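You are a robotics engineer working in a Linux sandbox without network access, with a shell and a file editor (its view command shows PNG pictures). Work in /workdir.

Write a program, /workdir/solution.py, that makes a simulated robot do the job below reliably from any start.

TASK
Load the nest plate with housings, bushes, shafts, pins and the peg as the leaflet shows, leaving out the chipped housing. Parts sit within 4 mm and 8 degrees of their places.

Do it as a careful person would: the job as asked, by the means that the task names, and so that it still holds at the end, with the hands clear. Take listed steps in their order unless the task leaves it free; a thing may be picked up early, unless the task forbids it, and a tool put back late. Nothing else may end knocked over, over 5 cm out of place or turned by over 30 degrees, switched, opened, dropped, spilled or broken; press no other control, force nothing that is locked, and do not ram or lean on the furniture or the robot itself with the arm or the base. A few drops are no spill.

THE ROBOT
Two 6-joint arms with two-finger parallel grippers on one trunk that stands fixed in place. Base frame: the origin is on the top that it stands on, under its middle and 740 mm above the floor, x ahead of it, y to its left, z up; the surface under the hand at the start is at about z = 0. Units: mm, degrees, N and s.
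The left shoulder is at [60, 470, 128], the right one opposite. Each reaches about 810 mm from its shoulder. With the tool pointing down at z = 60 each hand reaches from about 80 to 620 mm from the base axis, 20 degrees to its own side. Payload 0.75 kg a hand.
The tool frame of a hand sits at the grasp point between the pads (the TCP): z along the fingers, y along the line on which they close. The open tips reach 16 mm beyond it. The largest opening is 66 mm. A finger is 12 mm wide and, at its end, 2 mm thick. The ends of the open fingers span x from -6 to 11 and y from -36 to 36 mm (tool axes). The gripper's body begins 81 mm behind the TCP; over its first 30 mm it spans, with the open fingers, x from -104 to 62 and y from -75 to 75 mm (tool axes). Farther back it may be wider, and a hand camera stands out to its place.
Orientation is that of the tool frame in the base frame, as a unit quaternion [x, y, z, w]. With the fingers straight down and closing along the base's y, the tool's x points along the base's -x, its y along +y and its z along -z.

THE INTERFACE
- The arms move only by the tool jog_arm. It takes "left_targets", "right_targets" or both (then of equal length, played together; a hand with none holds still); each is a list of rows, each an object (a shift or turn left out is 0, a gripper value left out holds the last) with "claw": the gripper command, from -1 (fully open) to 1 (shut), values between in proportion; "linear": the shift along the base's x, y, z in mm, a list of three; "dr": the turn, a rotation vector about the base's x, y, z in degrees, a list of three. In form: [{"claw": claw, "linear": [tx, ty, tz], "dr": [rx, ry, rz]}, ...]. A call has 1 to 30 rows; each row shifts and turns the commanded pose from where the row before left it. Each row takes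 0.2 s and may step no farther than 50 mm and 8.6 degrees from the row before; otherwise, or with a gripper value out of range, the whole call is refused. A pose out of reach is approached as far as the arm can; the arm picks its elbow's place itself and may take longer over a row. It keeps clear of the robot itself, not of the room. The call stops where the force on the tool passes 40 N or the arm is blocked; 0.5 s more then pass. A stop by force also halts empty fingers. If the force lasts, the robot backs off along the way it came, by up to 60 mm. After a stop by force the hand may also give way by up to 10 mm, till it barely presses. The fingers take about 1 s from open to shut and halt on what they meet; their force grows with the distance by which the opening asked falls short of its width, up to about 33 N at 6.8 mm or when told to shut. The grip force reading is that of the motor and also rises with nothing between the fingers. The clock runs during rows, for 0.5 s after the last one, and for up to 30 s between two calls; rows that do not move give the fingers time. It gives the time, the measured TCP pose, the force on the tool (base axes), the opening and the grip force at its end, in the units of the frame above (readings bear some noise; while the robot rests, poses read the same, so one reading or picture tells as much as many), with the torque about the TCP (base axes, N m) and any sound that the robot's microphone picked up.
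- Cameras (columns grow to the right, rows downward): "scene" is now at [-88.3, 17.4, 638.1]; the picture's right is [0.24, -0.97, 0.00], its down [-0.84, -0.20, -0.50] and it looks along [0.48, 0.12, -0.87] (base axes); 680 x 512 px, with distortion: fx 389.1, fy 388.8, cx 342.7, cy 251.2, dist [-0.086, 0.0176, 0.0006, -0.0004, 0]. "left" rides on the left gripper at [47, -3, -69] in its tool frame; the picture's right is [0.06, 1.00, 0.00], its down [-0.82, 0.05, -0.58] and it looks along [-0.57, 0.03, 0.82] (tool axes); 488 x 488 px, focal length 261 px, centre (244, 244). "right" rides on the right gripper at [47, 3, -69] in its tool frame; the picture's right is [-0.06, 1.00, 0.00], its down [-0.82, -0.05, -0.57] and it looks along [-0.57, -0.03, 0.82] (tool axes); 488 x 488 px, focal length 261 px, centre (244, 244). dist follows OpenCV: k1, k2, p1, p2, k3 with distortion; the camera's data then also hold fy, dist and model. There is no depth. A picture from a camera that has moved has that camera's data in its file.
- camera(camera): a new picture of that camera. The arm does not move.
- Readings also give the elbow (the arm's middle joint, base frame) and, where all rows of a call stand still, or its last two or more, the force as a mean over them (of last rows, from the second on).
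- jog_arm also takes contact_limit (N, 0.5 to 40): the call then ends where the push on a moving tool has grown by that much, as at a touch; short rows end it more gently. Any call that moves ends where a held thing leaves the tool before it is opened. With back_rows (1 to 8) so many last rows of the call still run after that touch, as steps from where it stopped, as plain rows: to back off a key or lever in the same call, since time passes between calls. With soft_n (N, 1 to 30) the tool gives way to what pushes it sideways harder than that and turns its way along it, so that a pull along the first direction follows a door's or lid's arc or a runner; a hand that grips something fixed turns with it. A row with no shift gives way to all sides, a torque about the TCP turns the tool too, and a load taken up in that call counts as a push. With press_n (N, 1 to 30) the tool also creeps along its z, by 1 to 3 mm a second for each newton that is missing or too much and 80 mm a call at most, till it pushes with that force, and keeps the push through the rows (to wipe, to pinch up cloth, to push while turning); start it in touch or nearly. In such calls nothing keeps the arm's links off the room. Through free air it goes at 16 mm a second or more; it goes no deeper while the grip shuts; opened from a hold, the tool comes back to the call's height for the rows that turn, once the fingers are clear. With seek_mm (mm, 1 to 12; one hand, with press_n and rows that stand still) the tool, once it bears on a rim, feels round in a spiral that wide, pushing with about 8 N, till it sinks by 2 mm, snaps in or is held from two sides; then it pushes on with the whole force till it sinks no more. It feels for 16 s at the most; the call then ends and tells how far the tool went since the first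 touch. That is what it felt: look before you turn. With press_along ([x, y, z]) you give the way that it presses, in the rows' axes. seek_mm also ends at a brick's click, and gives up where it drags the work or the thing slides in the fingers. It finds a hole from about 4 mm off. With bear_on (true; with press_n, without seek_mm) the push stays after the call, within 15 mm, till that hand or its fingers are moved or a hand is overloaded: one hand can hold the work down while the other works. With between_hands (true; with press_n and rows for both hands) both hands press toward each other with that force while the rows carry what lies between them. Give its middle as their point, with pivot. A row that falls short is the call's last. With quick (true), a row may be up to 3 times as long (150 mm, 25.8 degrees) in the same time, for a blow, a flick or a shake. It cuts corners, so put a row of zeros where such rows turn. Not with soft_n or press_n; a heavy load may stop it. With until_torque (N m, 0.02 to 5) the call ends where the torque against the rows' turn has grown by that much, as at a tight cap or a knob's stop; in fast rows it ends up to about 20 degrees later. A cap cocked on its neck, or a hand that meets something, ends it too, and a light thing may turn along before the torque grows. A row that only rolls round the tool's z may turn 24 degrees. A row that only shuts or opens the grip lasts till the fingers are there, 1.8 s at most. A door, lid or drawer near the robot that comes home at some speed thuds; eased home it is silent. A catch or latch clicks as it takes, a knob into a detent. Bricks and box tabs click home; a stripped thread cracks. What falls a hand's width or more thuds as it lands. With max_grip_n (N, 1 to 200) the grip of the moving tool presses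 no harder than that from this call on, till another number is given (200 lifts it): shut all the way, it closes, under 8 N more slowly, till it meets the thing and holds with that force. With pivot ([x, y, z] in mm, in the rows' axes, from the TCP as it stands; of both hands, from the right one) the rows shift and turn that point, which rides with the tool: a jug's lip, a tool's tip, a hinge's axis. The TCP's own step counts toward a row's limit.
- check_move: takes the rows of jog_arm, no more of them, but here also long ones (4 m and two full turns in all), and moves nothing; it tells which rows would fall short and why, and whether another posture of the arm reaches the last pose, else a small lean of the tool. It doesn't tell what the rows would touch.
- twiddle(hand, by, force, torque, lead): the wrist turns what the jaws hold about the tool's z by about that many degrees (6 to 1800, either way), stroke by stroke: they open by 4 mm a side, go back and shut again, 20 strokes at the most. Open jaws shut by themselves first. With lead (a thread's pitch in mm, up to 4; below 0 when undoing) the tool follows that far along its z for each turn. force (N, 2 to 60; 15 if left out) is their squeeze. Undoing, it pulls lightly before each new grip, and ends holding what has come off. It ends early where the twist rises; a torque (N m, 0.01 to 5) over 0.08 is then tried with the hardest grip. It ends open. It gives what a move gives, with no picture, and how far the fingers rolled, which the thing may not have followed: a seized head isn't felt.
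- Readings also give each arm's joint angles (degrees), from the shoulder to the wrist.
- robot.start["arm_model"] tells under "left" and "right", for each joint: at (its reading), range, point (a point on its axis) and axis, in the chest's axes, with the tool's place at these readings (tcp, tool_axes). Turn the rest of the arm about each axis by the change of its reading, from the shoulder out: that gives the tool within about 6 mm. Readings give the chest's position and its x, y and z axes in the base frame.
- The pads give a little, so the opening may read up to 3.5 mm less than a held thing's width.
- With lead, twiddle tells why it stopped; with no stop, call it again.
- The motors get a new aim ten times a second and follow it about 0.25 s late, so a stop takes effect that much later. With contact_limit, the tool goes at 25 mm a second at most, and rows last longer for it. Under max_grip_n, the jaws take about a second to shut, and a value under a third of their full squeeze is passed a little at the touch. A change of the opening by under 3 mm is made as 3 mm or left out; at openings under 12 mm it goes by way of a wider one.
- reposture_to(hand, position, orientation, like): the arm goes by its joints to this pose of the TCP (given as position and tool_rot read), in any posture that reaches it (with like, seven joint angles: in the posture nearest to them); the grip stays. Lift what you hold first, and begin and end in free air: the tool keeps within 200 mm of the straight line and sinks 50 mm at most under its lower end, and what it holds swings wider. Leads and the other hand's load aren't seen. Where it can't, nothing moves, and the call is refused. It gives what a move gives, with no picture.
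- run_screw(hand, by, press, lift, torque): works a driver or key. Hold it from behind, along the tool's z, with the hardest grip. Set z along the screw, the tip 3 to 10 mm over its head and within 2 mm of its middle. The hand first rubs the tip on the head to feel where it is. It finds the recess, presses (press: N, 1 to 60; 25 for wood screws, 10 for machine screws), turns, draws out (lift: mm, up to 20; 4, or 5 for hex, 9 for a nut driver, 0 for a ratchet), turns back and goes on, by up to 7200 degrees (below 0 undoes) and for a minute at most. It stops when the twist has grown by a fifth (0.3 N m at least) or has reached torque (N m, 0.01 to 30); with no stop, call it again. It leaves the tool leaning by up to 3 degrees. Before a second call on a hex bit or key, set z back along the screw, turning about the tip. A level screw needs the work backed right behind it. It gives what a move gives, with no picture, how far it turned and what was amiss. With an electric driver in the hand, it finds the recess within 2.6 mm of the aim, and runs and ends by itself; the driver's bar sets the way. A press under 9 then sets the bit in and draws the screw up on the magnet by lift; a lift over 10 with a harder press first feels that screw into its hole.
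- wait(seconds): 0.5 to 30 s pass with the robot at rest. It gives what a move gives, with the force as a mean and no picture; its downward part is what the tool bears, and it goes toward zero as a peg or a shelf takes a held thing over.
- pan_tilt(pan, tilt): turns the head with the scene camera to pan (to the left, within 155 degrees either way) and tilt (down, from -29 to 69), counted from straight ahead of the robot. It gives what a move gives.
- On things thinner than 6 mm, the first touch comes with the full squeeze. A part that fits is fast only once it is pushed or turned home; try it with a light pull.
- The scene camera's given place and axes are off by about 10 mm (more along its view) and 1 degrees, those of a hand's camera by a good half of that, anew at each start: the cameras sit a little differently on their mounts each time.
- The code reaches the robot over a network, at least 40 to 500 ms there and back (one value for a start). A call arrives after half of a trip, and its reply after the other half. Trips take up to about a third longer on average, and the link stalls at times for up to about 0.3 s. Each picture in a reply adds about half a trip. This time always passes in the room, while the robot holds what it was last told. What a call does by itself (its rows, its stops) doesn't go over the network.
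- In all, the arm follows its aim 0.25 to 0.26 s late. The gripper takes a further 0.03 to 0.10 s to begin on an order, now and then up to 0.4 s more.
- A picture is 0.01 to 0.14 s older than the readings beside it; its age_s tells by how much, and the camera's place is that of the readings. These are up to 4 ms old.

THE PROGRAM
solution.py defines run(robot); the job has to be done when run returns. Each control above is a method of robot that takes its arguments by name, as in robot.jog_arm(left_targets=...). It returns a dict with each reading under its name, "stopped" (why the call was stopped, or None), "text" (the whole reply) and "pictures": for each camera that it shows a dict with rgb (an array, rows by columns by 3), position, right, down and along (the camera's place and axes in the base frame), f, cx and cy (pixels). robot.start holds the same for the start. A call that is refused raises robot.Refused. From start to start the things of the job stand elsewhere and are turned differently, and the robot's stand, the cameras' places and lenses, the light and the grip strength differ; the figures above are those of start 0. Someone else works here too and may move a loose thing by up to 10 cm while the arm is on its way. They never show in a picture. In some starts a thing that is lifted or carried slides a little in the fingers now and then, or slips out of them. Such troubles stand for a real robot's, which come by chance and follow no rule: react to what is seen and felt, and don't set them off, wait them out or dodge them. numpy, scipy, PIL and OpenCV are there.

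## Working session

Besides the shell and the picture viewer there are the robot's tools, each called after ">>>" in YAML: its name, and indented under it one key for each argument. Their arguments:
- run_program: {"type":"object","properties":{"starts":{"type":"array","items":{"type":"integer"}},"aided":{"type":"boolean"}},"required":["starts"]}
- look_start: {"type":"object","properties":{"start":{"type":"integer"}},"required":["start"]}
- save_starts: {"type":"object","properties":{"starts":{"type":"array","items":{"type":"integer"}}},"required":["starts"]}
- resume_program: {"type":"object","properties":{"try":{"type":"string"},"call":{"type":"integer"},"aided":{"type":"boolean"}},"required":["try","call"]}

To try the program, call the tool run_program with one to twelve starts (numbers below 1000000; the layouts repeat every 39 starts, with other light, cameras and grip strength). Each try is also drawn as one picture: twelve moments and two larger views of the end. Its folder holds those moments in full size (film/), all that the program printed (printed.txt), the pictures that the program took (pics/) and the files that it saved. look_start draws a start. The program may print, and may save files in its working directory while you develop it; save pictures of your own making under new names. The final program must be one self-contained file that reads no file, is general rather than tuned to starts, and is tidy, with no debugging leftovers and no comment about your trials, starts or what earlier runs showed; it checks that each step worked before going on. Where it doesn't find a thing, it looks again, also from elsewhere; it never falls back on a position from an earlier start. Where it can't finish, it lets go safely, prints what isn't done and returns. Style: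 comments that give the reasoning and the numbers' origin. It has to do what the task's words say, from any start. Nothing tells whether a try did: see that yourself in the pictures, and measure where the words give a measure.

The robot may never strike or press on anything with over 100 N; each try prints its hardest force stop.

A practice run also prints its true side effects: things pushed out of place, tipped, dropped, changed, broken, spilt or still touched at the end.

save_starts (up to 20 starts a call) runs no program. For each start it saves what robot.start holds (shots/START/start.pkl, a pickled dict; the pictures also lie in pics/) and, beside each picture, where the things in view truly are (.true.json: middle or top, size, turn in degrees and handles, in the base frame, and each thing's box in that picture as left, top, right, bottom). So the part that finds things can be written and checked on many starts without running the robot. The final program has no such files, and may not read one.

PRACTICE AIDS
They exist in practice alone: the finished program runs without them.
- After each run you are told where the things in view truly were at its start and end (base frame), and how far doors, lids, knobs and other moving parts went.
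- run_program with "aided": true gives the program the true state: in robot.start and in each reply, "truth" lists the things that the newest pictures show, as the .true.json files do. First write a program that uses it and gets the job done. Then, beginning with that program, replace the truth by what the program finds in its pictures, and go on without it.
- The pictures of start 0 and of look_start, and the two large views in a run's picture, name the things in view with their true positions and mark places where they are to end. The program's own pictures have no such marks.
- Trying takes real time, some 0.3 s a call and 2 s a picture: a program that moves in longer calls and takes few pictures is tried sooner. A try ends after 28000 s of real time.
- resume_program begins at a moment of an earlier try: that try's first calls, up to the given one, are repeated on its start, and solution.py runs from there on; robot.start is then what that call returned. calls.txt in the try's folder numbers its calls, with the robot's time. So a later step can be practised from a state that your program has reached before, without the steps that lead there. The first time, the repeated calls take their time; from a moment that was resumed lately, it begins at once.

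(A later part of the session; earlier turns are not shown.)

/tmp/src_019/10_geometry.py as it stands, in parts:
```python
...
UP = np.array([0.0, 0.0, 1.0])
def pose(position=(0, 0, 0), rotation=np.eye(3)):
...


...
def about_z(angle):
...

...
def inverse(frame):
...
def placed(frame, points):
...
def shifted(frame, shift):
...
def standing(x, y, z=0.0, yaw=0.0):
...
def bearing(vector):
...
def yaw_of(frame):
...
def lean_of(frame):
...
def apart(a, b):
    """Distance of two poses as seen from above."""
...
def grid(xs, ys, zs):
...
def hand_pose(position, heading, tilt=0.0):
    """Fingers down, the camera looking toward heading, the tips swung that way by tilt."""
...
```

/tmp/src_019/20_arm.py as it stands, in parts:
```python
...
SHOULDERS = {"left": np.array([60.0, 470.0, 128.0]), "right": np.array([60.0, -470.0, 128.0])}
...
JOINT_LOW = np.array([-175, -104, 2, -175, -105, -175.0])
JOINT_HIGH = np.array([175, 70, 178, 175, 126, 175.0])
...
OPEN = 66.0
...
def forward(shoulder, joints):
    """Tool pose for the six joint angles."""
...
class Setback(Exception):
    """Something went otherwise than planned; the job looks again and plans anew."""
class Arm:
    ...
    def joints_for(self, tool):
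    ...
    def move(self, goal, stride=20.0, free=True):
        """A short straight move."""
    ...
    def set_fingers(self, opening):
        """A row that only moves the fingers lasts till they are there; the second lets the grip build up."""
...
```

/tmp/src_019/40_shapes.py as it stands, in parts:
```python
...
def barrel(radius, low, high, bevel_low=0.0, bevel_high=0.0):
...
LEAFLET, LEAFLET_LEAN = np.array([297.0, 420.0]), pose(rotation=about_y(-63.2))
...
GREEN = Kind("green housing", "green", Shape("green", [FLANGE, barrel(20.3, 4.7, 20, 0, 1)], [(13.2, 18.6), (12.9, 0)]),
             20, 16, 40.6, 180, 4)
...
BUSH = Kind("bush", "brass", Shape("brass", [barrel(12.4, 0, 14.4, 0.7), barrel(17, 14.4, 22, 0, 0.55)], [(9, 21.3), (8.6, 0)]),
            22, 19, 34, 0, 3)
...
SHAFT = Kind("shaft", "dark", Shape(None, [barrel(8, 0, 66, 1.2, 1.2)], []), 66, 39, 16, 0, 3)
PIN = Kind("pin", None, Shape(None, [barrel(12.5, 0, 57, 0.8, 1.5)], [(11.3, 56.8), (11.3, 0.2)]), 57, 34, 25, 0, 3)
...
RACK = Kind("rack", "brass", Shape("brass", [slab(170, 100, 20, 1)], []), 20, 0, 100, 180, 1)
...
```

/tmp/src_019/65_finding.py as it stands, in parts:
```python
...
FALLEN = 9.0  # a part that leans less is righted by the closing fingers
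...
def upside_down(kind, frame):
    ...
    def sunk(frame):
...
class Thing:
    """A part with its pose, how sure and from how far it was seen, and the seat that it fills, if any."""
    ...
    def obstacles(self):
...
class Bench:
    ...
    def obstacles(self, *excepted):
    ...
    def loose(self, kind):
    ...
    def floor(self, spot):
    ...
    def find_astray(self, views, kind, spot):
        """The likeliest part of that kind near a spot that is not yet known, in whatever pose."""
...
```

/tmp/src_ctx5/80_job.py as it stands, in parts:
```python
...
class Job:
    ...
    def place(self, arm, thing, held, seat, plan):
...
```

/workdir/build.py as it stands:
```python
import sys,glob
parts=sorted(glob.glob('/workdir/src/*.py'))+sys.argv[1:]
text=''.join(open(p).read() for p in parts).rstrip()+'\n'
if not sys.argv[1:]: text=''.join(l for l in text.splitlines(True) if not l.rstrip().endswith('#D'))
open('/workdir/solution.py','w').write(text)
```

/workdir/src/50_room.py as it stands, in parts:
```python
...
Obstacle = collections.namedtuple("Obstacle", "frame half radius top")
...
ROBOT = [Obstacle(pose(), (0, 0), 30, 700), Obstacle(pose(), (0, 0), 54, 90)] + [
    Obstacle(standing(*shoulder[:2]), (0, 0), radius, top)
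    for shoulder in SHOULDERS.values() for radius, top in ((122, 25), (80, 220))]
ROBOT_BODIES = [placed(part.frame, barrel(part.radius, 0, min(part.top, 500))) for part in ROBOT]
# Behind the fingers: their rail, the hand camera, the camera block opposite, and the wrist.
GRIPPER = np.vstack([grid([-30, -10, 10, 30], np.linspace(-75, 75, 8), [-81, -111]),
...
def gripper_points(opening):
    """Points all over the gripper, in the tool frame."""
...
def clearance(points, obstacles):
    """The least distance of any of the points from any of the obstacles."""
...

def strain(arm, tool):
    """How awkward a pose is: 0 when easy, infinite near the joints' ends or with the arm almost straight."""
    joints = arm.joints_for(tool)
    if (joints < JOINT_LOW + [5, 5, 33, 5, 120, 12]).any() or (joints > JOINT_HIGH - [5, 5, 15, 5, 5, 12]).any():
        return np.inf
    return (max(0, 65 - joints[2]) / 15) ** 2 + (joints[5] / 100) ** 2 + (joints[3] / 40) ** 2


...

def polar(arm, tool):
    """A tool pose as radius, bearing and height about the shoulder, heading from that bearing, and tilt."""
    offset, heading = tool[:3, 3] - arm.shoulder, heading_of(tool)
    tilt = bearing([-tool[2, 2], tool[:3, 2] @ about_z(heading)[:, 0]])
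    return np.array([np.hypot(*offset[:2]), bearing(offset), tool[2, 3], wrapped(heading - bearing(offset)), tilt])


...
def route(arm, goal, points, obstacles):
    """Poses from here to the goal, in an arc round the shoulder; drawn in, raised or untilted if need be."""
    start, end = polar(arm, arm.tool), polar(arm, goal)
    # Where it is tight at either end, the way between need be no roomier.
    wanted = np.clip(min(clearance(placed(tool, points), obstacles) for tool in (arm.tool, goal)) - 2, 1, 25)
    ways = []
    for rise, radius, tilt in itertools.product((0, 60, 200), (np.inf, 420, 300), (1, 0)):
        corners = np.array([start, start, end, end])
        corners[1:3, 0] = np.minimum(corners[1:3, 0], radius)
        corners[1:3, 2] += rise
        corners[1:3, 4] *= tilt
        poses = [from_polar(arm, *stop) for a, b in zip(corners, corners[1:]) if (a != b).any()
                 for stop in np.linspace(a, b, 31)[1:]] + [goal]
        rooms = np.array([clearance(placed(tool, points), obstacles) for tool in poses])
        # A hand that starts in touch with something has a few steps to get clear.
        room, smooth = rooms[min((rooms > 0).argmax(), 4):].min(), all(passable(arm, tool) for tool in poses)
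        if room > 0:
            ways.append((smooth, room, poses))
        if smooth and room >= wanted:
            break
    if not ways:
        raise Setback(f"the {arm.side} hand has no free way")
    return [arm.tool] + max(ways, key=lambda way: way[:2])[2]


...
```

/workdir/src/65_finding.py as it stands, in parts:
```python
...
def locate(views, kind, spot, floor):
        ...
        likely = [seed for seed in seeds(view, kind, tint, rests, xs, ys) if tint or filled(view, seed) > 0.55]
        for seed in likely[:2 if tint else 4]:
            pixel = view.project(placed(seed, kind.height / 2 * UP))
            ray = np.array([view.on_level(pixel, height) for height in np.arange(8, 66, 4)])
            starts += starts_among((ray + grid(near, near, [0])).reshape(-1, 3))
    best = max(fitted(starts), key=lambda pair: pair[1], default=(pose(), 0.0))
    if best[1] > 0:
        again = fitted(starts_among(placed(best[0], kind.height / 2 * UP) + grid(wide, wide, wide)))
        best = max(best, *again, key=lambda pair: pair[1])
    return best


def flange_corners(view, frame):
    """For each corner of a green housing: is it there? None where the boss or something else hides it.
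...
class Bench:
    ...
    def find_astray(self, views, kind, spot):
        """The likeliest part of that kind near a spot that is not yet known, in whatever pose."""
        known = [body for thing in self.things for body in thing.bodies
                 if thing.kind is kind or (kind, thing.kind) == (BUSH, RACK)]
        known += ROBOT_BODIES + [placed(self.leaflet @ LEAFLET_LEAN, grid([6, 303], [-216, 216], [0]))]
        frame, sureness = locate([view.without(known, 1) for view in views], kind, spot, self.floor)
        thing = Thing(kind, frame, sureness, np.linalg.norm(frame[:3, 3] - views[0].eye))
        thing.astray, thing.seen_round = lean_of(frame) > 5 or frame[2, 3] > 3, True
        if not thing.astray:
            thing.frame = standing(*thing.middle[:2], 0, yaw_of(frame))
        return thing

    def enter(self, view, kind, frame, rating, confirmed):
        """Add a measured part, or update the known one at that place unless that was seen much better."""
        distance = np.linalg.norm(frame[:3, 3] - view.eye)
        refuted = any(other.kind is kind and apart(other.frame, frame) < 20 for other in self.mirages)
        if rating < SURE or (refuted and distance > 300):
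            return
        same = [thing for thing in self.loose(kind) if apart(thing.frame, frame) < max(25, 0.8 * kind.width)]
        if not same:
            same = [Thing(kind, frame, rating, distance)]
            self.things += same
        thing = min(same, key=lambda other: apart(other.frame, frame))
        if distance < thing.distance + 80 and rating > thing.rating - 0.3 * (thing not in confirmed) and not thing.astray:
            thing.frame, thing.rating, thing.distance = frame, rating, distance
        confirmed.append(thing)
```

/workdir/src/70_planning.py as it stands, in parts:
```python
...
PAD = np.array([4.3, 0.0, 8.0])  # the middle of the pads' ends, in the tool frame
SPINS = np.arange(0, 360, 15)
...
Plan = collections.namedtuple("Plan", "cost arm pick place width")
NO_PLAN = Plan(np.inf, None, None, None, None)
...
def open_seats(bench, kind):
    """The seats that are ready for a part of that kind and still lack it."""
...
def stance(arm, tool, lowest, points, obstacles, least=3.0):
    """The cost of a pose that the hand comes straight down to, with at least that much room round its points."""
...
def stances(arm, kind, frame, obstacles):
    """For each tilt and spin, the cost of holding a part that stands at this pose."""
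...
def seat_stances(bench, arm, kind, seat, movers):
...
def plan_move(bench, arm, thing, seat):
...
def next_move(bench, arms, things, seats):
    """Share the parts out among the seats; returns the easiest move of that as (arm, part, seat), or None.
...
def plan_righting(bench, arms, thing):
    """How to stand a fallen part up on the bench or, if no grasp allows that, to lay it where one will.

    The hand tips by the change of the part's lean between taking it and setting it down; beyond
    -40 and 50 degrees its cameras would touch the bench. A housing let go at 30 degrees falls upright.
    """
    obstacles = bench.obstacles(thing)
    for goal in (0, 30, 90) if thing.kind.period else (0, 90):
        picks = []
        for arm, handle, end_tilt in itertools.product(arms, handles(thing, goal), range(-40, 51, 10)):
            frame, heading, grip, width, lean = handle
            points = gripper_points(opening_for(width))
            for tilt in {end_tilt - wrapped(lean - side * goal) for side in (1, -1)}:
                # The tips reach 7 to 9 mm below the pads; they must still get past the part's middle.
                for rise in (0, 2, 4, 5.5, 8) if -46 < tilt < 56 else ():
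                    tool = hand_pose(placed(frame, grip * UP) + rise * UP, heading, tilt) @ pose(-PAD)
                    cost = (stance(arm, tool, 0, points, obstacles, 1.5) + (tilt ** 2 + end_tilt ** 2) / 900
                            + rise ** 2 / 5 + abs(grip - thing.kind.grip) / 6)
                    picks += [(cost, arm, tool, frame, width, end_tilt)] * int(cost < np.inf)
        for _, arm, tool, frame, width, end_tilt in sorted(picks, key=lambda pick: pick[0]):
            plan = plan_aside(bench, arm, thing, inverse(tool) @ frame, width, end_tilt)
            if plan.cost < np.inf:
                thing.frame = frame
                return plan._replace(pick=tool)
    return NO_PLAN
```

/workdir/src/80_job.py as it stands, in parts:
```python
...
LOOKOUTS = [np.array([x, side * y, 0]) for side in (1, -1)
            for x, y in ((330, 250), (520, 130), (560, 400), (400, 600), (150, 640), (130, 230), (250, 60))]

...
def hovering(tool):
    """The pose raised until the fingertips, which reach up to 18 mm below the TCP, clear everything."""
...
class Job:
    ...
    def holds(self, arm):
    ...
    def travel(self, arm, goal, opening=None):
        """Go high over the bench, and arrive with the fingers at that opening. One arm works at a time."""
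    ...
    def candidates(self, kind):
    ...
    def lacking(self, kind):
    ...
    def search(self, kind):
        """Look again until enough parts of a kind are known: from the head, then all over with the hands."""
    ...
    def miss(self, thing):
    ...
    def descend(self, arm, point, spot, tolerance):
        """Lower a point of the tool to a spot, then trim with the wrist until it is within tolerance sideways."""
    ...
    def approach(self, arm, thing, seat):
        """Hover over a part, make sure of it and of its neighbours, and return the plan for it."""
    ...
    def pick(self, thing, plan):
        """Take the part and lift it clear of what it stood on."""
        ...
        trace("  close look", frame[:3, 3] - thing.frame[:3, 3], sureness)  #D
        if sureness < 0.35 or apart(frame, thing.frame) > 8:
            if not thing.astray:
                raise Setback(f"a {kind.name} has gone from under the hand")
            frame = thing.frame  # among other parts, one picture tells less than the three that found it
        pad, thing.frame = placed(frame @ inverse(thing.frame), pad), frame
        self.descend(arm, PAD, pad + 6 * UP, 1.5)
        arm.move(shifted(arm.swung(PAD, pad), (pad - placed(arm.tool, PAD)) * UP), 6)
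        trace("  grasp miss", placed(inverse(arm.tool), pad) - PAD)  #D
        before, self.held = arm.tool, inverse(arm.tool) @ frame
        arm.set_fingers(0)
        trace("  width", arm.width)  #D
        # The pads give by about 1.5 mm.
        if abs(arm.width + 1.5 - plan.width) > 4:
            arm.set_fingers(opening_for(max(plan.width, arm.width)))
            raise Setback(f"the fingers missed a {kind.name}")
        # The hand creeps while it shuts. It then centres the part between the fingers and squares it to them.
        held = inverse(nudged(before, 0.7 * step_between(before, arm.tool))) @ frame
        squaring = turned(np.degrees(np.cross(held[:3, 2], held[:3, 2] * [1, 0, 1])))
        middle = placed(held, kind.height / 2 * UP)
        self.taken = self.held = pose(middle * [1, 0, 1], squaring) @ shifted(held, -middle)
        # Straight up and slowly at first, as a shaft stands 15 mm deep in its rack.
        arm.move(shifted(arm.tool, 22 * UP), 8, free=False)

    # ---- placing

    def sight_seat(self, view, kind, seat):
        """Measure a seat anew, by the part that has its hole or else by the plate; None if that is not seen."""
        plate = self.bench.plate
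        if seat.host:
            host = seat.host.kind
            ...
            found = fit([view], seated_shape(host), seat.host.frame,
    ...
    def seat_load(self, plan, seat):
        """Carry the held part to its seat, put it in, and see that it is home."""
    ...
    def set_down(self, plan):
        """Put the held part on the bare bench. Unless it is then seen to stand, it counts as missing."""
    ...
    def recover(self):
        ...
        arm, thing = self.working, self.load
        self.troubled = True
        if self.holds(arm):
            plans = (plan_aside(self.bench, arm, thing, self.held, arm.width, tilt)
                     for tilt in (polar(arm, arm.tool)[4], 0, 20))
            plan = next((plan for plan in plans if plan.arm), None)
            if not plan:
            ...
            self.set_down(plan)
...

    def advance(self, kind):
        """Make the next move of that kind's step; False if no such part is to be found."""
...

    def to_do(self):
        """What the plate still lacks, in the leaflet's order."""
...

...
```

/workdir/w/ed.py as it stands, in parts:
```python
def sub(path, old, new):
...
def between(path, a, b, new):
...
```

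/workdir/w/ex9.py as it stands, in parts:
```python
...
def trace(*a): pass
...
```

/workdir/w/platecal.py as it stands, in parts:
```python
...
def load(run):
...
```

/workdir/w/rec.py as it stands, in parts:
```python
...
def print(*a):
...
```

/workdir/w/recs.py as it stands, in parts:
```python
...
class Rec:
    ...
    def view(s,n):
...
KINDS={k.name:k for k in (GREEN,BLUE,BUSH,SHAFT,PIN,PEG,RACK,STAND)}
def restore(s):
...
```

```bash
cd /workdir; python3 w/sm.py 020_start86 258 290; python3 w/sm.py 020_start86 500 545;  python3 w/cr.py 020_start86:262-284:318,262,40:110; cat > /tmp/a.py <<'E'
exec(open('/workdir/w/recs.py').read())
np.set_printoptions(precision=1,suppress=True,linewidth=200)
S=pickle.load(open('/workdir/runs/020_start86/states.pkl','rb'))
print([k for k in S if 480<k<560])
arms,B=restore(S[516])
for t in B.things:
    if not t.seat: print(t.kind.name,t.middle,t.rating,t.setbacks)
print(B.leaflet[:2,3],yaw_of(B.leaflet),B.wall.frame[:2,3],B.plate[:2,3])
for a in arms:
    print(a.side,[np.round(stances(a,PIN,t.frame,B.obstacles(t)).min(1),1) for t in B.loose(PIN)])
    print([(s.nest,np.round(seat_stances(B,a,PIN,s,[]).min(1),1)) for s in open_seats(B,PIN)])
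print(next_move(B,arms,B.loose(PIN),open_seats(B,PIN)))
E
python3 /tmp/a.py
```

```text
== 020_start86
258 plan 0.64 [520.4 -84.6 27. 24.6 0.] [333.1 -39. 46.8 9.6 0.]
260 close look [-0.5 -0.4 0.1] 0.70
261 descend 1 [0.3 -0.4 1.2]
262 grasp miss [-0.7 0.2 -3.1]
263 width 32.20
267 held [-0.1 0.2 1.3 -0.4 -0.8 0.] 1.00 57
267 host [-1. 0.2 -0.] 0.91 119
269 held [-0.1 0.2 1.3 -0.4 -0.7 0.] 1.00 57
269 host [0.3 -0. 0.] 0.89 102
271 held [-0.2 0.2 1.3 -0.5 -0.4 -0.1] 1.00 57
271 host [-1.6 -0. -0.] 0.86 90
272 descend 1 [-0.4 0.1 -0.6]
273 plunge [0.7 -0.4 2.3]
277 host [1.6 0.7 0.] 0.93 91
277 seen bush A1 [0.2 0.5 -0.3 0.1 -0.1 0.] 0.36 [1.]
277 PRINT Looking again: a bush does not seem to sit in A1.
284 hunt bush [313.7 262.3 0.] 3
284 seen bush A1 [1.7 0.8 0.7 0.2 -0.2 0.] 0.52 [1. 1. 1.]
284 found [316.9 261.6 38.8] lean 30.32 0.68 cpu 1.54
290 review 3
290 seen green housing A1 [-0.1 -0.3 0.3 0. 0.1 -0.4] 0.94 [0.5 0.7 0.3]
290 seen blue housing A2 [0.8 0.8 -0.5 0.1 0.1 -0.2] 0.90 [1. 1. 1.]
290 seen green housing A3 [0.3 0.1 0.3 0. -0. -0.4] 0.89 [0.7 1. 0.5]
290 seen blue housing B1 [0.1 -0.6 -0.8 -0. -0. 0.] 0.74 [1. 0.9 0.7]
290 seen green housing B2 [0.3 -0.4 0.1 -0. -0. 0.1] 0.99 [0.4 0.5 0.6]
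290 seen bush B2 [0.1 0.1 -0.8 0.5 0.5 0.] 0.88 [0.7 1. 1.]
290 seen blue housing B3 [-1.1 0.6 -0.1 -0. 0. 0.2] 0.94 [1. 0.6 1.]
290 righting bush 0.01 left [340.2 -38.6 54.8 14.9 -10.3] [417.7 -27.4 29.7 -2.6 20.]
== 020_start86
500 width 23.80
504 held [0.6 0.1 -1.8 -0.4 -0.2 0.1] 0.93 91
504 host [0.2 -0.6 0.] 0.84 124
506 held [0.4 0.1 -1.7 -0.4 -0.3 0.1] 0.91 92
506 host [-0.3 0.6 0.1] 0.63 112
508 held [0.4 0.1 -1.7 -0.4 -0.3 -0.2] 0.92 91
508 host [-0.1 -0.5 0.] 0.83 106
509 descend 1 [-0.2 0.1 0.7]
510 plunge [0.1 0. 0.4]
511 plunge [-0.1 0.1 0.6]
512 plunge [-0.2 0.4 1.7]
516 host [0.6 -0. -0.] 0.88 85
516 seen pin B3 [0.2 0. 0. 0. 0.1 -0.] 0.89 [1.]
516 PRINT Looking again: no hand can get at a pin.
522 hunt pin [537.4 -70.9 0.] 3
522 found [535.3 -72.9 28.5] lean 0.00 0.49 cpu 8.82
528 hunt pin [535.3 -72.9 0.] 3
528 found [535.8 -72. 28.5] lean 0.00 0.56 cpu 9.18
531 leaflet [509.3 215.2] 2.61 0.76
535 pin right [361.2 -223.7] -> [130. 0.]
537 plan 0.02 [392.1 38.9 42. -8.9 0.] [479.4 81.6 42. 8.4 0.]
539 close look [-0.2 0.3 -0.] 0.89
540 descend 1 [-0.6 0.4 -0.3]
541 grasp miss [0.3 0.6 -0.1]
542 width 23.50
545 DROP pin [358.3 -228.3 91.9] 0.00
545 PRINT Looking again: injected drop.
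[492, 516, 528, 535, 545, 553]
rack [ 226.2 -205.9   10. ] 0.7659574468085106 0
green housing [389.9 395.6  10. ] 0.8260869565217391 1
peg [444.3 118.1  16.9] 1.0 0
pin [537.4 -70.9  28.5] 0.8827131237273117 0
pin [550.9 -85.3  28.5] 0.640010763867381 0
stand [ 433.1 -166.8    6.9] 1.0 0
[509.3 215.2] 2.607664878265306 [1208.3  222.6] [273.3 176.8]
left [array([inf, inf, inf, inf, inf, inf]), array([inf, inf, inf, inf, inf, inf])]
[('A2', array([0. , 0.7, 4.6, inf, inf, inf])), ('B1', array([0. , 0.7, 3. , inf, inf, inf]))]
right [array([inf, inf, inf, inf, inf, inf]), array([inf, inf, inf, inf, inf, inf])]
[('A2', array([inf, inf, inf, inf, inf, inf])), ('B1', array([inf, inf, inf, inf, inf, inf]))]
None
```

View /workdir/w/a.jpg

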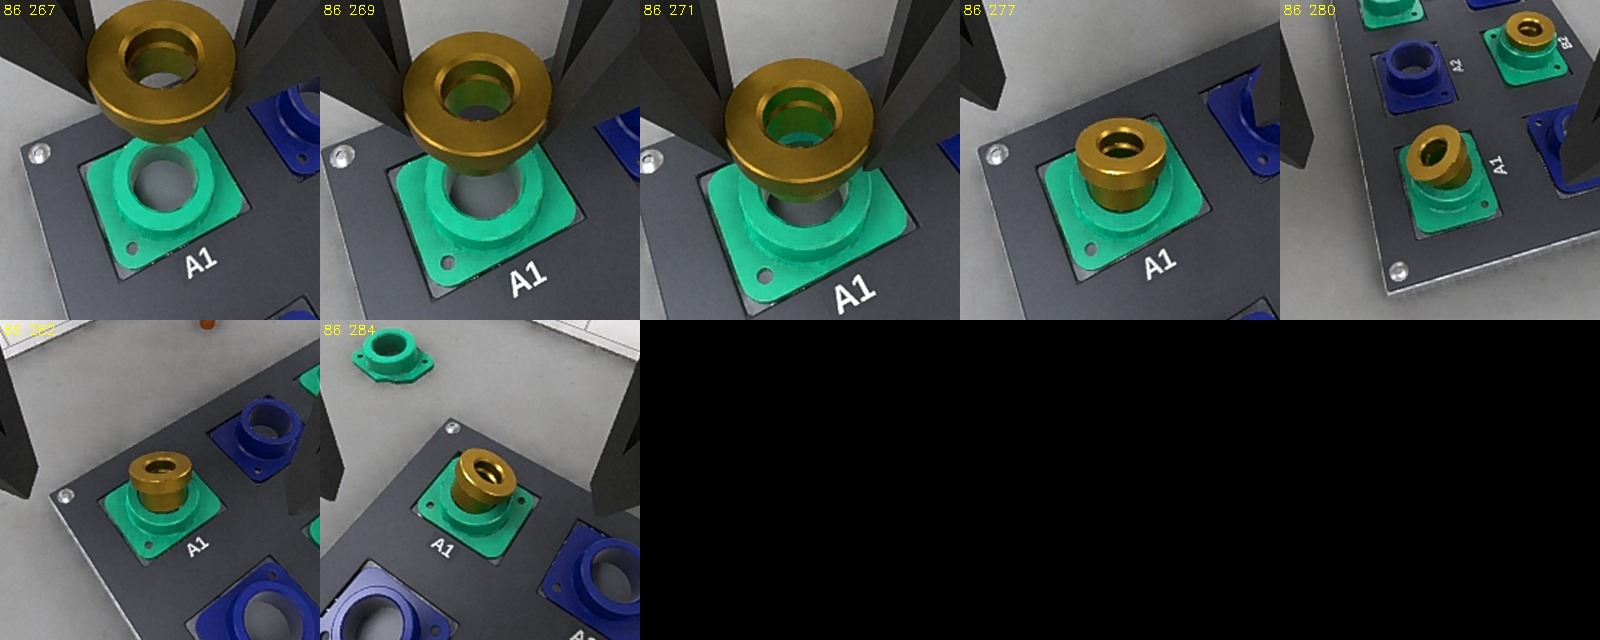

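```bash
cd /workdir && cp -r src /tmp/src_020 && cat > /tmp/e.py <<'E'
exec(open('/workdir/w/ed.py').read())
sub(R,'''    for shoulder in SHOULDERS.values() for radius, top in ((122, 25), (80, 220))]
ROBOT_BODIES = [placed(part.frame, barrel(part.radius, 0, min(part.top, 500))) for part in ROBOT]
''','''    for shoulder in SHOULDERS.values() for radius, top in ((108, 10), (75, 220))]
ROBOT_BODIES = [placed(part.frame, barrel(part.radius + 5, 0, min(part.top, 500))) for part in ROBOT]
''')
between(R,'def strain(arm, tool):','def polar(arm, tool):','''def permitted(arm, joints, margins):
    """Are the joints that far within their ranges, and will the robot take the gripper there?

    As check_move shows, it keeps the gripper out of a drum as wide as the arm's base plate and 100 mm high,
    going by the joints' readings.
    """
    if (joints < JOINT_LOW + margins).any() or (joints > JOINT_HIGH - np.minimum(margins, 5)).any():
        return False
    tool = forward(arm.shoulder, joints)
    return (apart(tool, pose(arm.shoulder)) > 280
            or clearance(placed(tool, gripper_points(55)), [Obstacle(standing(*arm.shoulder[:2]), (0, 0), 108, 100)]) > 0)


def strain(arm, tool):
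    """How awkward a pose is: 0 when easy, infinite near the joints' ends or with the arm almost straight."""
    joints = arm.joints_for(tool)
    if not permitted(arm, joints, [5, 5, 33, 5, 120, 12]) or joints[2] > 163 or joints[5] > 163:
        return np.inf
    return (max(0, 65 - joints[2]) / 15) ** 2 + (joints[5] / 100) ** 2 + (joints[3] / 40) ** 2


def passable(arm, tool):
    """Near a straight elbow or wrist the joints would have to race to follow the rows."""
    joints = arm.joints_for(tool)
    return permitted(arm, joints, [2, 2, 23, 2, 113, 2]) and abs(joints[3]) < 130


''')
E
python3 /tmp/e.py; cat w/ed.py; cat w/t23.py; cat w/state.py
```

```text
def sub(path, old, new):
    s=open(path).read(); assert s.count(old)==1,(path,old[:60],s.count(old)); open(path,'w').write(s.replace(old,new))
def between(path, a, b, new):
    s=open(path).read(); i=s.index(a); j=s.index(b,i) if b else len(s); open(path,'w').write(s[:i]+new+s[j:])
G,A,V,S,R,C,F,P,J=['/workdir/src/'+n+'.py' for n in '10_geometry 20_arm 30_view 40_shapes 50_room 60_calibration 65_finding 70_planning 80_job'.split()]
# offline: plan every step and every route from the first state of each run
exec(open('/workdir/w/recs.py').read())
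import time
TK={'flanged bush':BUSH,'steel shaft':SHAFT,'thick pin':PIN,'ready peg':PEG}
def check(d):
    S=pickle.load(open(d+'/states.pkl','rb'));s=S[min(S)];arms,B=restore(s)
    for a in arms: a.shunned=[]
    start=pickle.load(open(d+'/rec.pkl','rb'))[0]
    for t in start.get('truth',[]):
        k=TK.get(t['name'])
        if k and 'centre' in t and not any(np.linalg.norm(o.frame[:2,3]-t['centre'][:2])<30 for o in B.loose(k)):
            B.things.append(Thing(k,standing(*t['centre'][:2],t['foot_top_z'][0]),1,0))
    notes=[];low=99
    def go(arm,goal,op,load=[]):
        nonlocal low
        pts=np.vstack([gripper_points(op),*load])
        try:
            P=route(arm,goal,pts,B.obstacles());r=min(clearance(placed(p,pts),B.fixtures) for p in P);low=min(low,r)
            if not all(passable(arm,p) for p in P): notes.append('unsmooth')
        except Setback as e: notes.append('NO WAY')
        arm.joints=arm.joints_for(goal)
    for a in arms: a.joints=a.joints_for(Job.parking(a))
    for kind in STEPS:
        for _ in range(8):
            seats=open_seats(B,kind);things=B.loose(kind)
            if not seats or not things: break
            m=next_move(B,arms,things,seats)
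            if not m: notes.append(f'NO MOVE {kind.name} {[t.frame[:2,3].round().tolist() for t in things]}');break
            arm,t,seat=m;p=plan_move(B,arm,t,seat)
            if p.cost>12: notes.append(f'{kind.name} {p.cost:.0f} {t.frame[:2,3].round().tolist()}')
            h=hovering(p.pick);go(arm,h,OPEN if clearance(placed(h,gripper_points(OPEN)),B.fixtures)>15 else opening_for(p.width))
            B.things.remove(t);held=inverse(p.pick)@t.frame;arm.joints=arm.joints_for(above(p.pick,t.frame[2,3]))
            go(arm,above(p.place,seat.frame[2,3]),kind.width,kind.shape.bodies_at(held))
            t.frame,t.seat=seat.frame,seat.nest;B.things.append(t)
    print(d.split('/')[-1],int(d.split('start')[-1])%39,'least room',round(low,1),notes,flush=True)
for a in sys.argv[1:]:
    for d in sorted(glob.glob(f'/workdir/runs/{a}*')): check(d)
# python3 w/state.py extra.py|- RUN:CALL ...: solution.py that goes on from those states (for resume_program)
import sys,pickle,glob,os,base64
out={}
for a in sys.argv[2:]:
    r,n=a.split(':');n=int(n)
    d=glob.glob(f'/workdir/runs/{r}*')[0]
    S=pickle.load(open(d+'/states.pkl','rb'));assert n in S,sorted(S)
    calls=[l.split() for l in open(d+'/calls.txt') if l.split() and l.split()[0].isdigit()]
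    out[float([c for c in calls if int(c[0])==n][0][1])]=(n,S[n])
os.system('cd /workdir && python3 build.py w/rec.py')
extra=open(sys.argv[1]).read() if sys.argv[1]!='-' else ''
open('/workdir/solution.py','a').write(f'''
import base64
_S=pickle.loads(base64.b64decode({base64.b64encode(pickle.dumps(out))!r}))
def _su(job):
    t=job.robot.start.get("t");n,s=_S[min(_S,key=lambda k:abs(k-t)) if t else list(_S)[0]]
    _N[0]=n;_restore(job,s)
Job.set_up=_su
_note=Arm.note
def _n(self,r):
    if self.side+"_width" in r: _note(self,r)
    else: self.joints=np.zeros(6)
Arm.note=_n
'''+extra)
print(list(out))
```

```bash
cd /workdir && cat > /tmp/e.py <<'E'
exec(open('/workdir/w/ed.py').read())
between(R,'def permitted(arm, joints, margins):','def polar(arm, tool):','''def permitted(arm, joints):
    """Will the robot go there? As check_move shows, it keeps the gripper out of a drum as wide
    as the arm's base plate and 100 mm high, going by the joints' readings."""
    if (joints < JOINT_LOW + 3).any() or (joints > JOINT_HIGH - 3).any():
        return False
    tool, drum = forward(arm.shoulder, joints), Obstacle(standing(*arm.shoulder[:2]), (0, 0), 108, 100)
    return apart(tool, drum.frame) > 280 or clearance(placed(tool, gripper_points(55)), [drum]) > 0


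def strain(arm, tool):
    """How awkward a pose is: 0 when easy, infinite near the joints' ends or with the arm almost straight."""
    joints = arm.joints_for(tool)
    inside = (joints > JOINT_LOW + [5, 5, 33, 5, 120, 12]) & (joints < JOINT_HIGH - [5, 5, 15, 5, 5, 12])
    if not (inside.all() and permitted(arm, joints)):
        return np.inf
    return (max(0, 65 - joints[2]) / 15) ** 2 + (joints[5] / 100) ** 2 + (joints[3] / 40) ** 2


def passable(arm, tool):
    """Near a straight elbow or wrist the joints would have to race to follow the rows."""
    joints = arm.joints_for(tool)
    return joints[2] > 25 and joints[4] > 8 and abs(joints[3]) < 130 and permitted(arm, joints)


''')
sub(R,'itertools.product((0, 60, 200),','itertools.product((0, 60, 130, 200),')
sub(F,'''        known += ROBOT_BODIES + [placed(self.leaflet @ LEAFLET_LEAN, grid([6, 303], [-216, 216], [0]))]
''','''        known += [placed(self.leaflet @ LEAFLET_LEAN, grid([6, 303], [-216, 216], [0]))]
        known += [] if kind.shape.tint else ROBOT_BODIES
''')
between(F,'''        same = [thing for thing in self.loose(kind) if apart''','''        if distance < thing.distance + 80''','''        # Two parts cannot be that close together, so they are one, and its best sighting stays.
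        same = [thing for thing in self.loose(kind) if apart(thing.frame, frame) < max(25, 0.8 * kind.width)]
        thing = min(same, key=lambda other: (not other.astray, other.distance), default=Thing(kind, frame, rating, distance))
        self.things = [other for other in self.things if other not in same] + [thing]
''')
sub(P,'''    for goal in (0, 30, 90) if thing.kind.period else (0, 90):
''','''    for goal in [0, 30][:1 + bool(thing.kind.period)] + [90, lean_of(thing.frame)]:
''')
open(P,'a').write('''

def plan_shove(bench, arms, thing):
    """How shut fingers can push a lying part by its end, 60 mm on and veering off what it has rolled up against."""
    obstacles, points, body, plans = bench.obstacles(thing), gripper_points(0), np.vstack(thing.bodies), [NO_PLAN]
    for end, veer in itertools.product((thing.frame, upside_down(thing.kind, thing.frame)), (-25, 0, 25)):
        # The tips then are 3 mm above what the part lies on, and the fingers 4 mm behind it.
        lying = standing(*end[:2, 3], body[:, 2].min() + 11, bearing(end[:3, 2]))
        shift = 60 * about_z(veer) @ lying[:3, 0]
        if clearance(body + shift / 2 + UP, obstacles) == 0:
            continue
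        crowding = (max(0, 25 - clearance(body + shift + UP, obstacles)) / 5) ** 2
        for arm, aside, spin, tilt in itertools.product(arms, (-4, 0, 4), SPINS[::3], (0, 25)):
            start = hand_pose(placed(lying, [-14, aside, 0]), yaw_of(lying) + spin, tilt) @ pose(-PAD)
            cost = sum(stance(arm, shifted(start, share * shift), 0, points, obstacles, 1.5) for share in (0, 0.5, 1))
            plans.append(Plan(cost / 3 + crowding + (tilt / 18) ** 2, arm, start, shifted(start, shift), 0))
    return min(plans, key=lambda plan: plan.cost)
''')
sub(J,'''            for x, y in ((330, 250), (520, 130), (560, 400), (400, 600), (150, 640), (130, 230), (250, 60))]''',
'''            for x, y in ((330, 250), (520, 130), (560, 400), (400, 600), (150, 640), (130, 230), (250, 60), (80, 110))]''')
sub(J,'''        trace("  grasp miss", placed(inverse(arm.tool), pad) - PAD)  #D
''','''        trace("  grasp miss", placed(inverse(arm.tool), pad) - PAD)  #D
        if np.linalg.norm(pad - placed(arm.tool, PAD)) > 7:
            raise Setback(f"the hand does not get down to a {kind.name}")
''')
sub(J,'''    # ---- placing
''','''    def shove(self, thing, plan):
        """Push a lying part out of a tight place. It may roll on, so it counts as missing."""
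        arm = plan.arm
        self.travel(arm, hovering(plan.pick), OPEN / 8)
        arm.set_fingers(0)
        self.descend(arm, PAD, placed(plan.pick, PAD) + 25 * UP, 1.0)
        arm.move(shifted(arm.tool, (plan.pick - arm.tool)[2, 3] * UP), 6, free=False)
        thing.frame = shifted(thing.frame, (plan.place - plan.pick)[:3, 3])
        self.mishap, self.troubled = thing.middle, True
        self.miss(thing)
        arm.move(plan.place, 3, free=False)
        arm.move(hovering(arm.tool))

    # ---- placing
''')
sub(J,'''        self.troubled = True
        if self.holds(arm):
''','''        self.troubled = True
        if self.holds(arm):
            arm.set_fingers(0)  # emptied fingers take a second to shut
        if self.holds(arm):
''')
between(J,'''    def advance(self, kind):''','''    def to_do(self):''','''    def carry(self, arm, thing, seat):
        trace(thing.kind.name, arm.side, thing.frame[:2, 3], "->", seat.nest or seat.frame[:2, 3])  #D
        thing.setbacks += 1
        plan = self.approach(arm, thing, seat)
        trace("  plan", plan.cost, polar(arm, plan.pick), polar(arm, plan.place))  #D
        self.pick(thing, plan)
        if seat.nest:
            self.seat_load(plan, seat)
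        else:
            self.set_down(plan)
            thing.setbacks = 0

    def move_one(self, things):
        """Bring one of these parts on. One that has gone astray comes first, as it may be in the others' way."""
        fallen = [thing for thing in things if lean_of(thing.frame) > FALLEN]
        upright = [thing for thing in things if thing not in fallen]
        for thing in fallen:
            if (plan := plan_righting(self.bench, self.arms, thing)).arm:
                trace("righting", thing.kind.name, plan.cost, plan.arm.side, polar(plan.arm, plan.pick), polar(plan.arm, plan.place))  #D
                self.pick(thing, plan)
                return self.set_down(plan)
        for group in filter(None, ([thing for thing in upright if thing.astray], upright)):
            if move := next_move(self.bench, self.arms, group, open_seats(self.bench, group[0].kind)):
                return self.carry(*move)
        for thing in fallen:
            if (plan := plan_shove(self.bench, self.arms, thing)).arm:
                trace("righting by shove", thing.kind.name, plan.cost, plan.arm.side, polar(plan.arm, plan.pick), plan.place[:3, 3] - plan.pick[:3, 3])  #D
                return self.shove(thing, plan)
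        for thing in fallen or upright:
            self.miss(thing)
        raise Setback(f"no hand can get at a {things[0].kind.name}")

    def advance(self, kind):
        """Make the next move of that kind's step; False if no such part is to be found."""
        if not self.lacking(kind):
            self.mishap = None
        if self.lacking(kind) and kind not in self.searched:
            self.search(kind)
        elif self.candidates(kind):
            self.move_one(self.candidates(kind))
        else:
            return False
        return True

''')
E
python3 /tmp/e.py; cat > /tmp/a.py <<'E'
exec(open('/workdir/w/recs.py').read())
import time
np.set_printoptions(precision=1,suppress=True,linewidth=200)
# route in 80
S=pickle.load(open('/workdir/runs/020_start80/states.pkl','rb'));arms,B=restore(S[128])
m=next_move(B,arms,[t for t in B.loose(GREEN) if t.whole is not False],open_seats(B,GREEN));arm,t,seat=m;p=plan_move(B,arm,t,seat)
pts=gripper_points(OPEN);Pp=route(arm,hovering(p.pick),pts,B.obstacles())
print(polar(arm,Pp[0]),polar(arm,Pp[len(Pp)//2]),polar(arm,Pp[-1]),all(passable(arm,q) for q in Pp),min(clearance(placed(q,pts),B.obstacles()) for q in Pp))
# 81
S=pickle.load(open('/workdir/runs/020_start81/states.pkl','rb'));arms,B=restore(S[249])
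arm,t,seat=next_move(B,arms,B.loose(BUSH),open_seats(B,BUSH));p=plan_move(B,arm,t,seat);print(t.middle,seat.nest,p.cost,polar(arm,p.pick))
# 83
S=pickle.load(open('/workdir/runs/020_start83/states.pkl','rb'));arms,B=restore(S[371])
t=[t for t in B.loose(SHAFT) if t.astray][0];t0=time.time();print(plan_righting(B,arms,t).cost,time.time()-t0)
t0=time.time();p=plan_shove(B,arms,t);print(p.cost,time.time()-t0,t.middle,t.frame[:3,2]);print(p.pick[:3,3],p.place[:3,3],polar(p.arm,p.pick),B.loose(RACK)[0].frame[:2,3],yaw_of(B.loose(RACK)[0].frame))
# 87
R=Rec('020_start87');H=pickle.load(open(R.dir+'/hunts.pkl','rb'))
for h in H:
    if h['n'] in (344,350,364,370):
        arms,B=restore(h['state']);t=B.find_astray([R.view(n) for n in h['views']],KINDS[h['kind']],h['spot']);B.things.append(t)
        t0=time.time();p=plan_righting(B,arms,t);print(h['n'],t.middle,lean_of(t.frame),t.rating,p.cost,p.arm and (polar(p.arm,p.pick),polar(p.arm,p.place)),time.time()-t0)
E
OMP_NUM_THREADS=1 python3 /tmp/a.py
```

```text
[425.1 -51.8 110.2   4.9  -1.2] [420.  -22.2 240.1 -63.3  15.5] [ 435.8    3.6  110.  -122.9   30. ] True 15.87565695650896
[ 166.8 -346.1   11. ] B2 5.502103287145381 [162.7  49.9  28.6 115.1  15. ]
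inf 0.9319427013397217
inf 0.17569565773010254 [ 316.2 -324.8    6.5] [ 1.  -0.1  0. ]Traceback (most recent call last):
  File "/tmp/a.py", line 15, in <module>
    t0=time.time();p=plan_shove(B,arms,t);print(p.cost,time.time()-t0,t.middle,t.frame[:3,2]);print(p.pick[:3,3],p.place[:3,3],polar(p.arm,p.pick),B.loose(RACK)[0].frame[:2,3],yaw_of(B.loose(RACK)[0].frame))
                                                                                                    ~~~~~~^^^^^^
TypeError: 'NoneType' object is not subscriptable
```

```bash
cd /workdir && cat > /tmp/e.py <<'E'
exec(open('/workdir/w/ed.py').read())
sub(P,"lying = standing(*end[:2, 3], body[:, 2].min() + 11, bearing(end[:3, 2]))","lying = standing(*end[:2, 3], max(body[:, 2].min(), bench.floor(thing.middle)) + 11, bearing(end[:3, 2]))")
E
python3 /tmp/e.py; cat > /tmp/a.py <<'E'
exec(open('/workdir/w/recs.py').read())
import time
np.set_printoptions(precision=1,suppress=True,linewidth=200)
S=pickle.load(open('/workdir/runs/020_start83/states.pkl','rb'));arms,B=restore(S[371])
t=[t for t in B.loose(SHAFT) if t.astray][0];rack=B.loose(RACK)[0]
print(rack.frame[:2,3],yaw_of(rack.frame),rack.distance,placed(inverse(rack.frame),t.middle),[(x.kind.name,x.middle) for x in B.things if not x.seat])
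R=Rec('020_start83');print([(x['name'],x.get('centre'),x.get('turn')) for x in R.log[370][2]['truth'] if 'rack' in x['name'] or 'shaft' in x['name']])
t0=time.time();p=plan_shove(B,arms,t);print(p.cost,time.time()-t0,t.middle,t.frame[:3,2])
if p.arm: print(p.pick[:3,3],p.place[:3,3],polar(p.arm,p.pick))
R=Rec('020_start87');H=pickle.load(open(R.dir+'/hunts.pkl','rb'))
for h in H:
    if h['n'] in (344,350,364,370):
        arms,B=restore(h['state']);t=B.find_astray([R.view(n) for n in h['views']],KINDS[h['kind']],h['spot']);B.things.append(t)
        t0=time.time();p=plan_righting(B,arms,t);print(h['n'],t.middle,lean_of(t.frame),t.rating,p.cost,p.arm and (polar(p.arm,p.pick),polar(p.arm,p.place)),time.time()-t0)
E
OMP_NUM_THREADS=1 python3 /tmp/a.py; python3 w/cr.py 020_start83:367-375:320,-326,8:100
```

```text
[ 310.6 -419.6] 85.24720848914598 237.46284163248095 [94.9  2.3  6.5] [('green housing', array([445.3, 194.8,  10. ])), ('peg', array([451.4,  17.3,  17. ])), ('shaft', array([ 286.4, -417.4,   38. ])), ('shaft', array([ 290.9, -362. ,   38.1])), ('stand', array([ 482.4, -376. ,    7. ])), ('pin', array([  95.6, -288.5,   28.5])), ('rack', array([ 310.6, -419.6,   10. ])), ('pin', array([ 373.4, -280.5,   28.5])), ('pin', array([ 659.9, -395.3,   28.5])), ('shaft', array([ 316.2, -324.8,    6.5]))]
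[('steel shaft', [295.0, -361.0, 38.0], None), ('steel shaft', [291.0, -417.0, 38.0], None), ('steel shaft', [321.0, -326.0, 8.0], None)]
2.3137023728734634 0.9056680202484131 [ 316.2 -324.8    6.5] [ 1.  -0.1  0. ]
[ 274.  -317.4   19. ] [ 330.2 -296.5   19. ] [262.8  35.5  19.  -40.1   0. ]
344 [ 154.1 -392.     7.1] 179.11441224348067 0.8279569892473119 inf None 0.97182297706604
350 [ 155.4 -391.6   15.3] 179.72166505183182 0.8871794871794871 2.784357977175032 (array([131.8,  40. ,  16.2,   8.8, -40. ]), array([ 355.3,   29.8,   25.4, -104.8,   50. ])) 0.3725917339324951
364 [ 155.7 -391.4   15.8] 179.7188515617159 0.9114583333333334 2.7887258369069308 (array([131.9,  38.4,  15.2, -13.8, -40.1]), array([ 354.9,   29.5,   25.4, -104.5,   50. ])) 0.3668222427368164
370 [ 155.4 -391.6   15.1] 179.38807963087075 0.8205128205128206 2.777434657400359 (array([131.7,  38.7,  18.4,  -9.9, -40.4]), array([ 355.9,   30.2,   25.4, -105.2,   50. ])) 0.36840224266052246
```

View /workdir/w/a.jpg

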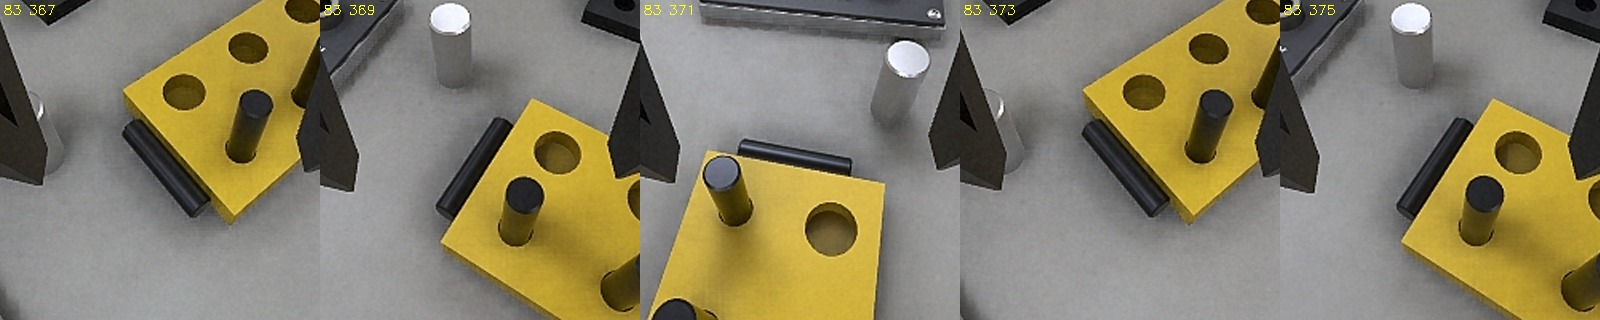

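```bash
cd /workdir && cat > /tmp/e.py <<'E'
exec(open('/workdir/w/ed.py').read())
sub(F,'''        best = max(best, *again, key=lambda pair: pair[1])
    return best
''','''        best = max(best, *again, key=lambda pair: pair[1])
    # Views from above leave the height in doubt: what seems within 6 mm of the floor rests on it.
    gap = sunk(best[0])
    return shifted(best[0], gap * (abs(gap) < 6) * UP), best[1]
''')
E
python3 /tmp/e.py; python3 - <<'E'
import pickle
for r in ('83','87'):
    print(sorted(k for k in pickle.load(open(f'/workdir/runs/020_start{r}/states.pkl','rb')) if 325<k<380))
E
python3 w/state.py - 020_start83:371 020_start87:336
```

```text
[331, 339, 352, 371, 377]
[336, 350, 357, 364, 376]
[650.9, 624.3]
```

>>> resume_program:
  try: "020_start83"
  call: 371
  aided: true

```text
start 83: the program ran to its end; ended at 1571 s after 328 calls; force stops 0; side effects: none; picture: runs/022_start83/film.png
truly, at the start (base frame, mm): printed housing middle [323.0, 174.0, 10.0], turned 76.0 degrees; printed housing middle [555.0, 332.0, 12.0], turned -47.0 degrees; flanged bush middle [283.0, -259.0, 11.0], turned -12.0 degrees; steel shaft middle [295.0, -361.0, 38.0], turned -94.0 degrees; thick pin middle [377.0, -279.0, 29.0], turned -155.0 degrees; printed housing middle [415.0, 346.0, 10.0], turned -165.0 degrees; printed housing middle [327.0, 445.0, 12.0], turned 62.0 degrees; flanged bush middle [524.0, -502.0, 11.0], turned 10.0 degrees; steel shaft middle [291.0, -417.0, 38.0], turned -94.0 degrees; thick pin middle [98.0, -291.0, 29.0], turned -80.0 degrees; printed housing middle [208.0, 431.0, 10.0], turned -83.0 degrees; printed housing middle [137.0, 269.0, 12.0], turned -112.0 degrees; flanged bush middle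 [494.0, -240.0, 11.0], turned -17.0 degrees; steel shaft middle [287.0, -472.0, 38.0], turned -94.0 degrees; thick pin middle [657.0, -393.0, 29.0], turned -150.0 degrees; ready peg middle [453.0, 19.0, 17.0], turned 43.0 degrees
truly, at the end (base frame, mm): printed housing middle [369.0, -108.0, 24.0], turned 90.0 degrees; printed housing middle [283.0, -108.0, 26.0], turned -90.0 degrees; flanged bush middle [370.0, -108.0, 31.0], turned -66.0 degrees; steel shaft middle [282.0, -24.0, 47.0], turned -79.0 degrees; thick pin middle [374.0, -273.0, 29.0], turned -162.0 degrees; printed housing middle [283.0, -24.0, 24.0], turned 90.0 degrees; printed housing middle [283.0, 61.0, 26.0], turned -90.0 degrees; flanged bush middle [282.0, -24.0, 31.0], turned 71.0 degrees; steel shaft middle [370.0, -108.0, 47.0], turned -35.0 degrees; thick pin middle [98.0, -291.0, 29.0], turned -80.0 degrees; printed housing middle [369.0, 63.0, 24.0], turned -90.0 degrees; printed housing middle [368.0, -23.0, 26.0], turned -90.0 degrees; flanged bush middle [369.0, 63.0, 31.0], turned 14.0 degrees; steel shaft middle [324.0, -326.0, 8.0], turned 86.0 degrees; thick pin middle [657.0, -393.0, 29.0], turned -150.0 degrees; ready peg middle [453.0, 19.0, 17.0], turned 43.0 degrees
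[699] Not done: no shaft is seated in A1.
[699] Not done: no pin is seated in A2.
[699] Not done: no pin is seated in B1.
[699] Not done: no pin is seated in B3.
[699] Not done: no peg is seated in READY.
```

>>> resume_program:
  try: "020_start87"
  call: 336
  aided: true

```text
start 87: the program ran to its end; ended at 1249 s after 323 calls; force stops 0; side effects: none; picture: runs/023_start87/film.png
truly, at the start (base frame, mm): printed housing middle [210.0, 387.0, 10.0], turned -125.0 degrees; printed housing middle [228.0, 532.0, 12.0], turned 70.0 degrees; flanged bush middle [194.0, -357.0, 11.0], turned -45.0 degrees; steel shaft middle [212.0, -159.0, 38.0], turned -88.0 degrees; thick pin middle [79.0, -141.0, 29.0], turned -96.0 degrees; printed housing middle [356.0, 503.0, 10.0], turned -92.0 degrees; printed housing middle [369.0, 615.0, 12.0], turned -15.0 degrees; flanged bush middle [131.0, 40.0, 11.0], turned 144.0 degrees; steel shaft middle [214.0, -215.0, 38.0], turned -88.0 degrees; thick pin middle [404.0, -128.0, 29.0], turned -107.0 degrees; printed housing middle [460.0, 487.0, 10.0], turned 163.0 degrees; printed housing middle [410.0, 60.0, 12.0], turned -27.0 degrees; flanged bush middle [138.0, -78.0, 11.0], turned -34.0 degrees; steel shaft middle [216.0, -271.0, 38.0], turned -88.0 degrees; thick pin middle [360.0, -388.0, 29.0], turned 124.0 degrees; ready peg middle [340.0, -141.0, 17.0], turned -18.0 degrees
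truly, at the end (base frame, mm): printed housing middle [317.0, 213.0, 24.0], turned -90.0 degrees; printed housing middle [232.0, 41.0, 26.0], turned -90.0 degrees; flanged bush middle [317.0, 42.0, 31.0], turned 164.0 degrees; steel shaft middle [317.0, 212.0, 47.0], turned -58.0 degrees; thick pin middle [232.0, 210.0, 43.0], turned -22.0 degrees; printed housing middle [317.0, 42.0, 24.0], turned -90.0 degrees; printed housing middle [319.0, 128.0, 26.0], turned -90.0 degrees; flanged bush middle [233.0, 126.0, 31.0], turned 84.0 degrees; steel shaft middle [317.0, 42.0, 47.0], turned -118.0 degrees; thick pin middle [319.0, 129.0, 43.0], turned -76.0 degrees; printed housing middle [232.0, 126.0, 24.0], turned 90.0 degrees; printed housing middle [232.0, 211.0, 26.0], turned -90.0 degrees; flanged bush middle [317.0, 212.0, 31.0], turned 3.0 degrees; steel shaft middle [233.0, 125.0, 47.0], turned -58.0 degrees; thick pin middle [232.0, 42.0, 43.0], turned -176.0 degrees; ready peg middle [318.0, -32.0, 35.0], turned -33.0 degrees
[659] The plate is loaded.
```

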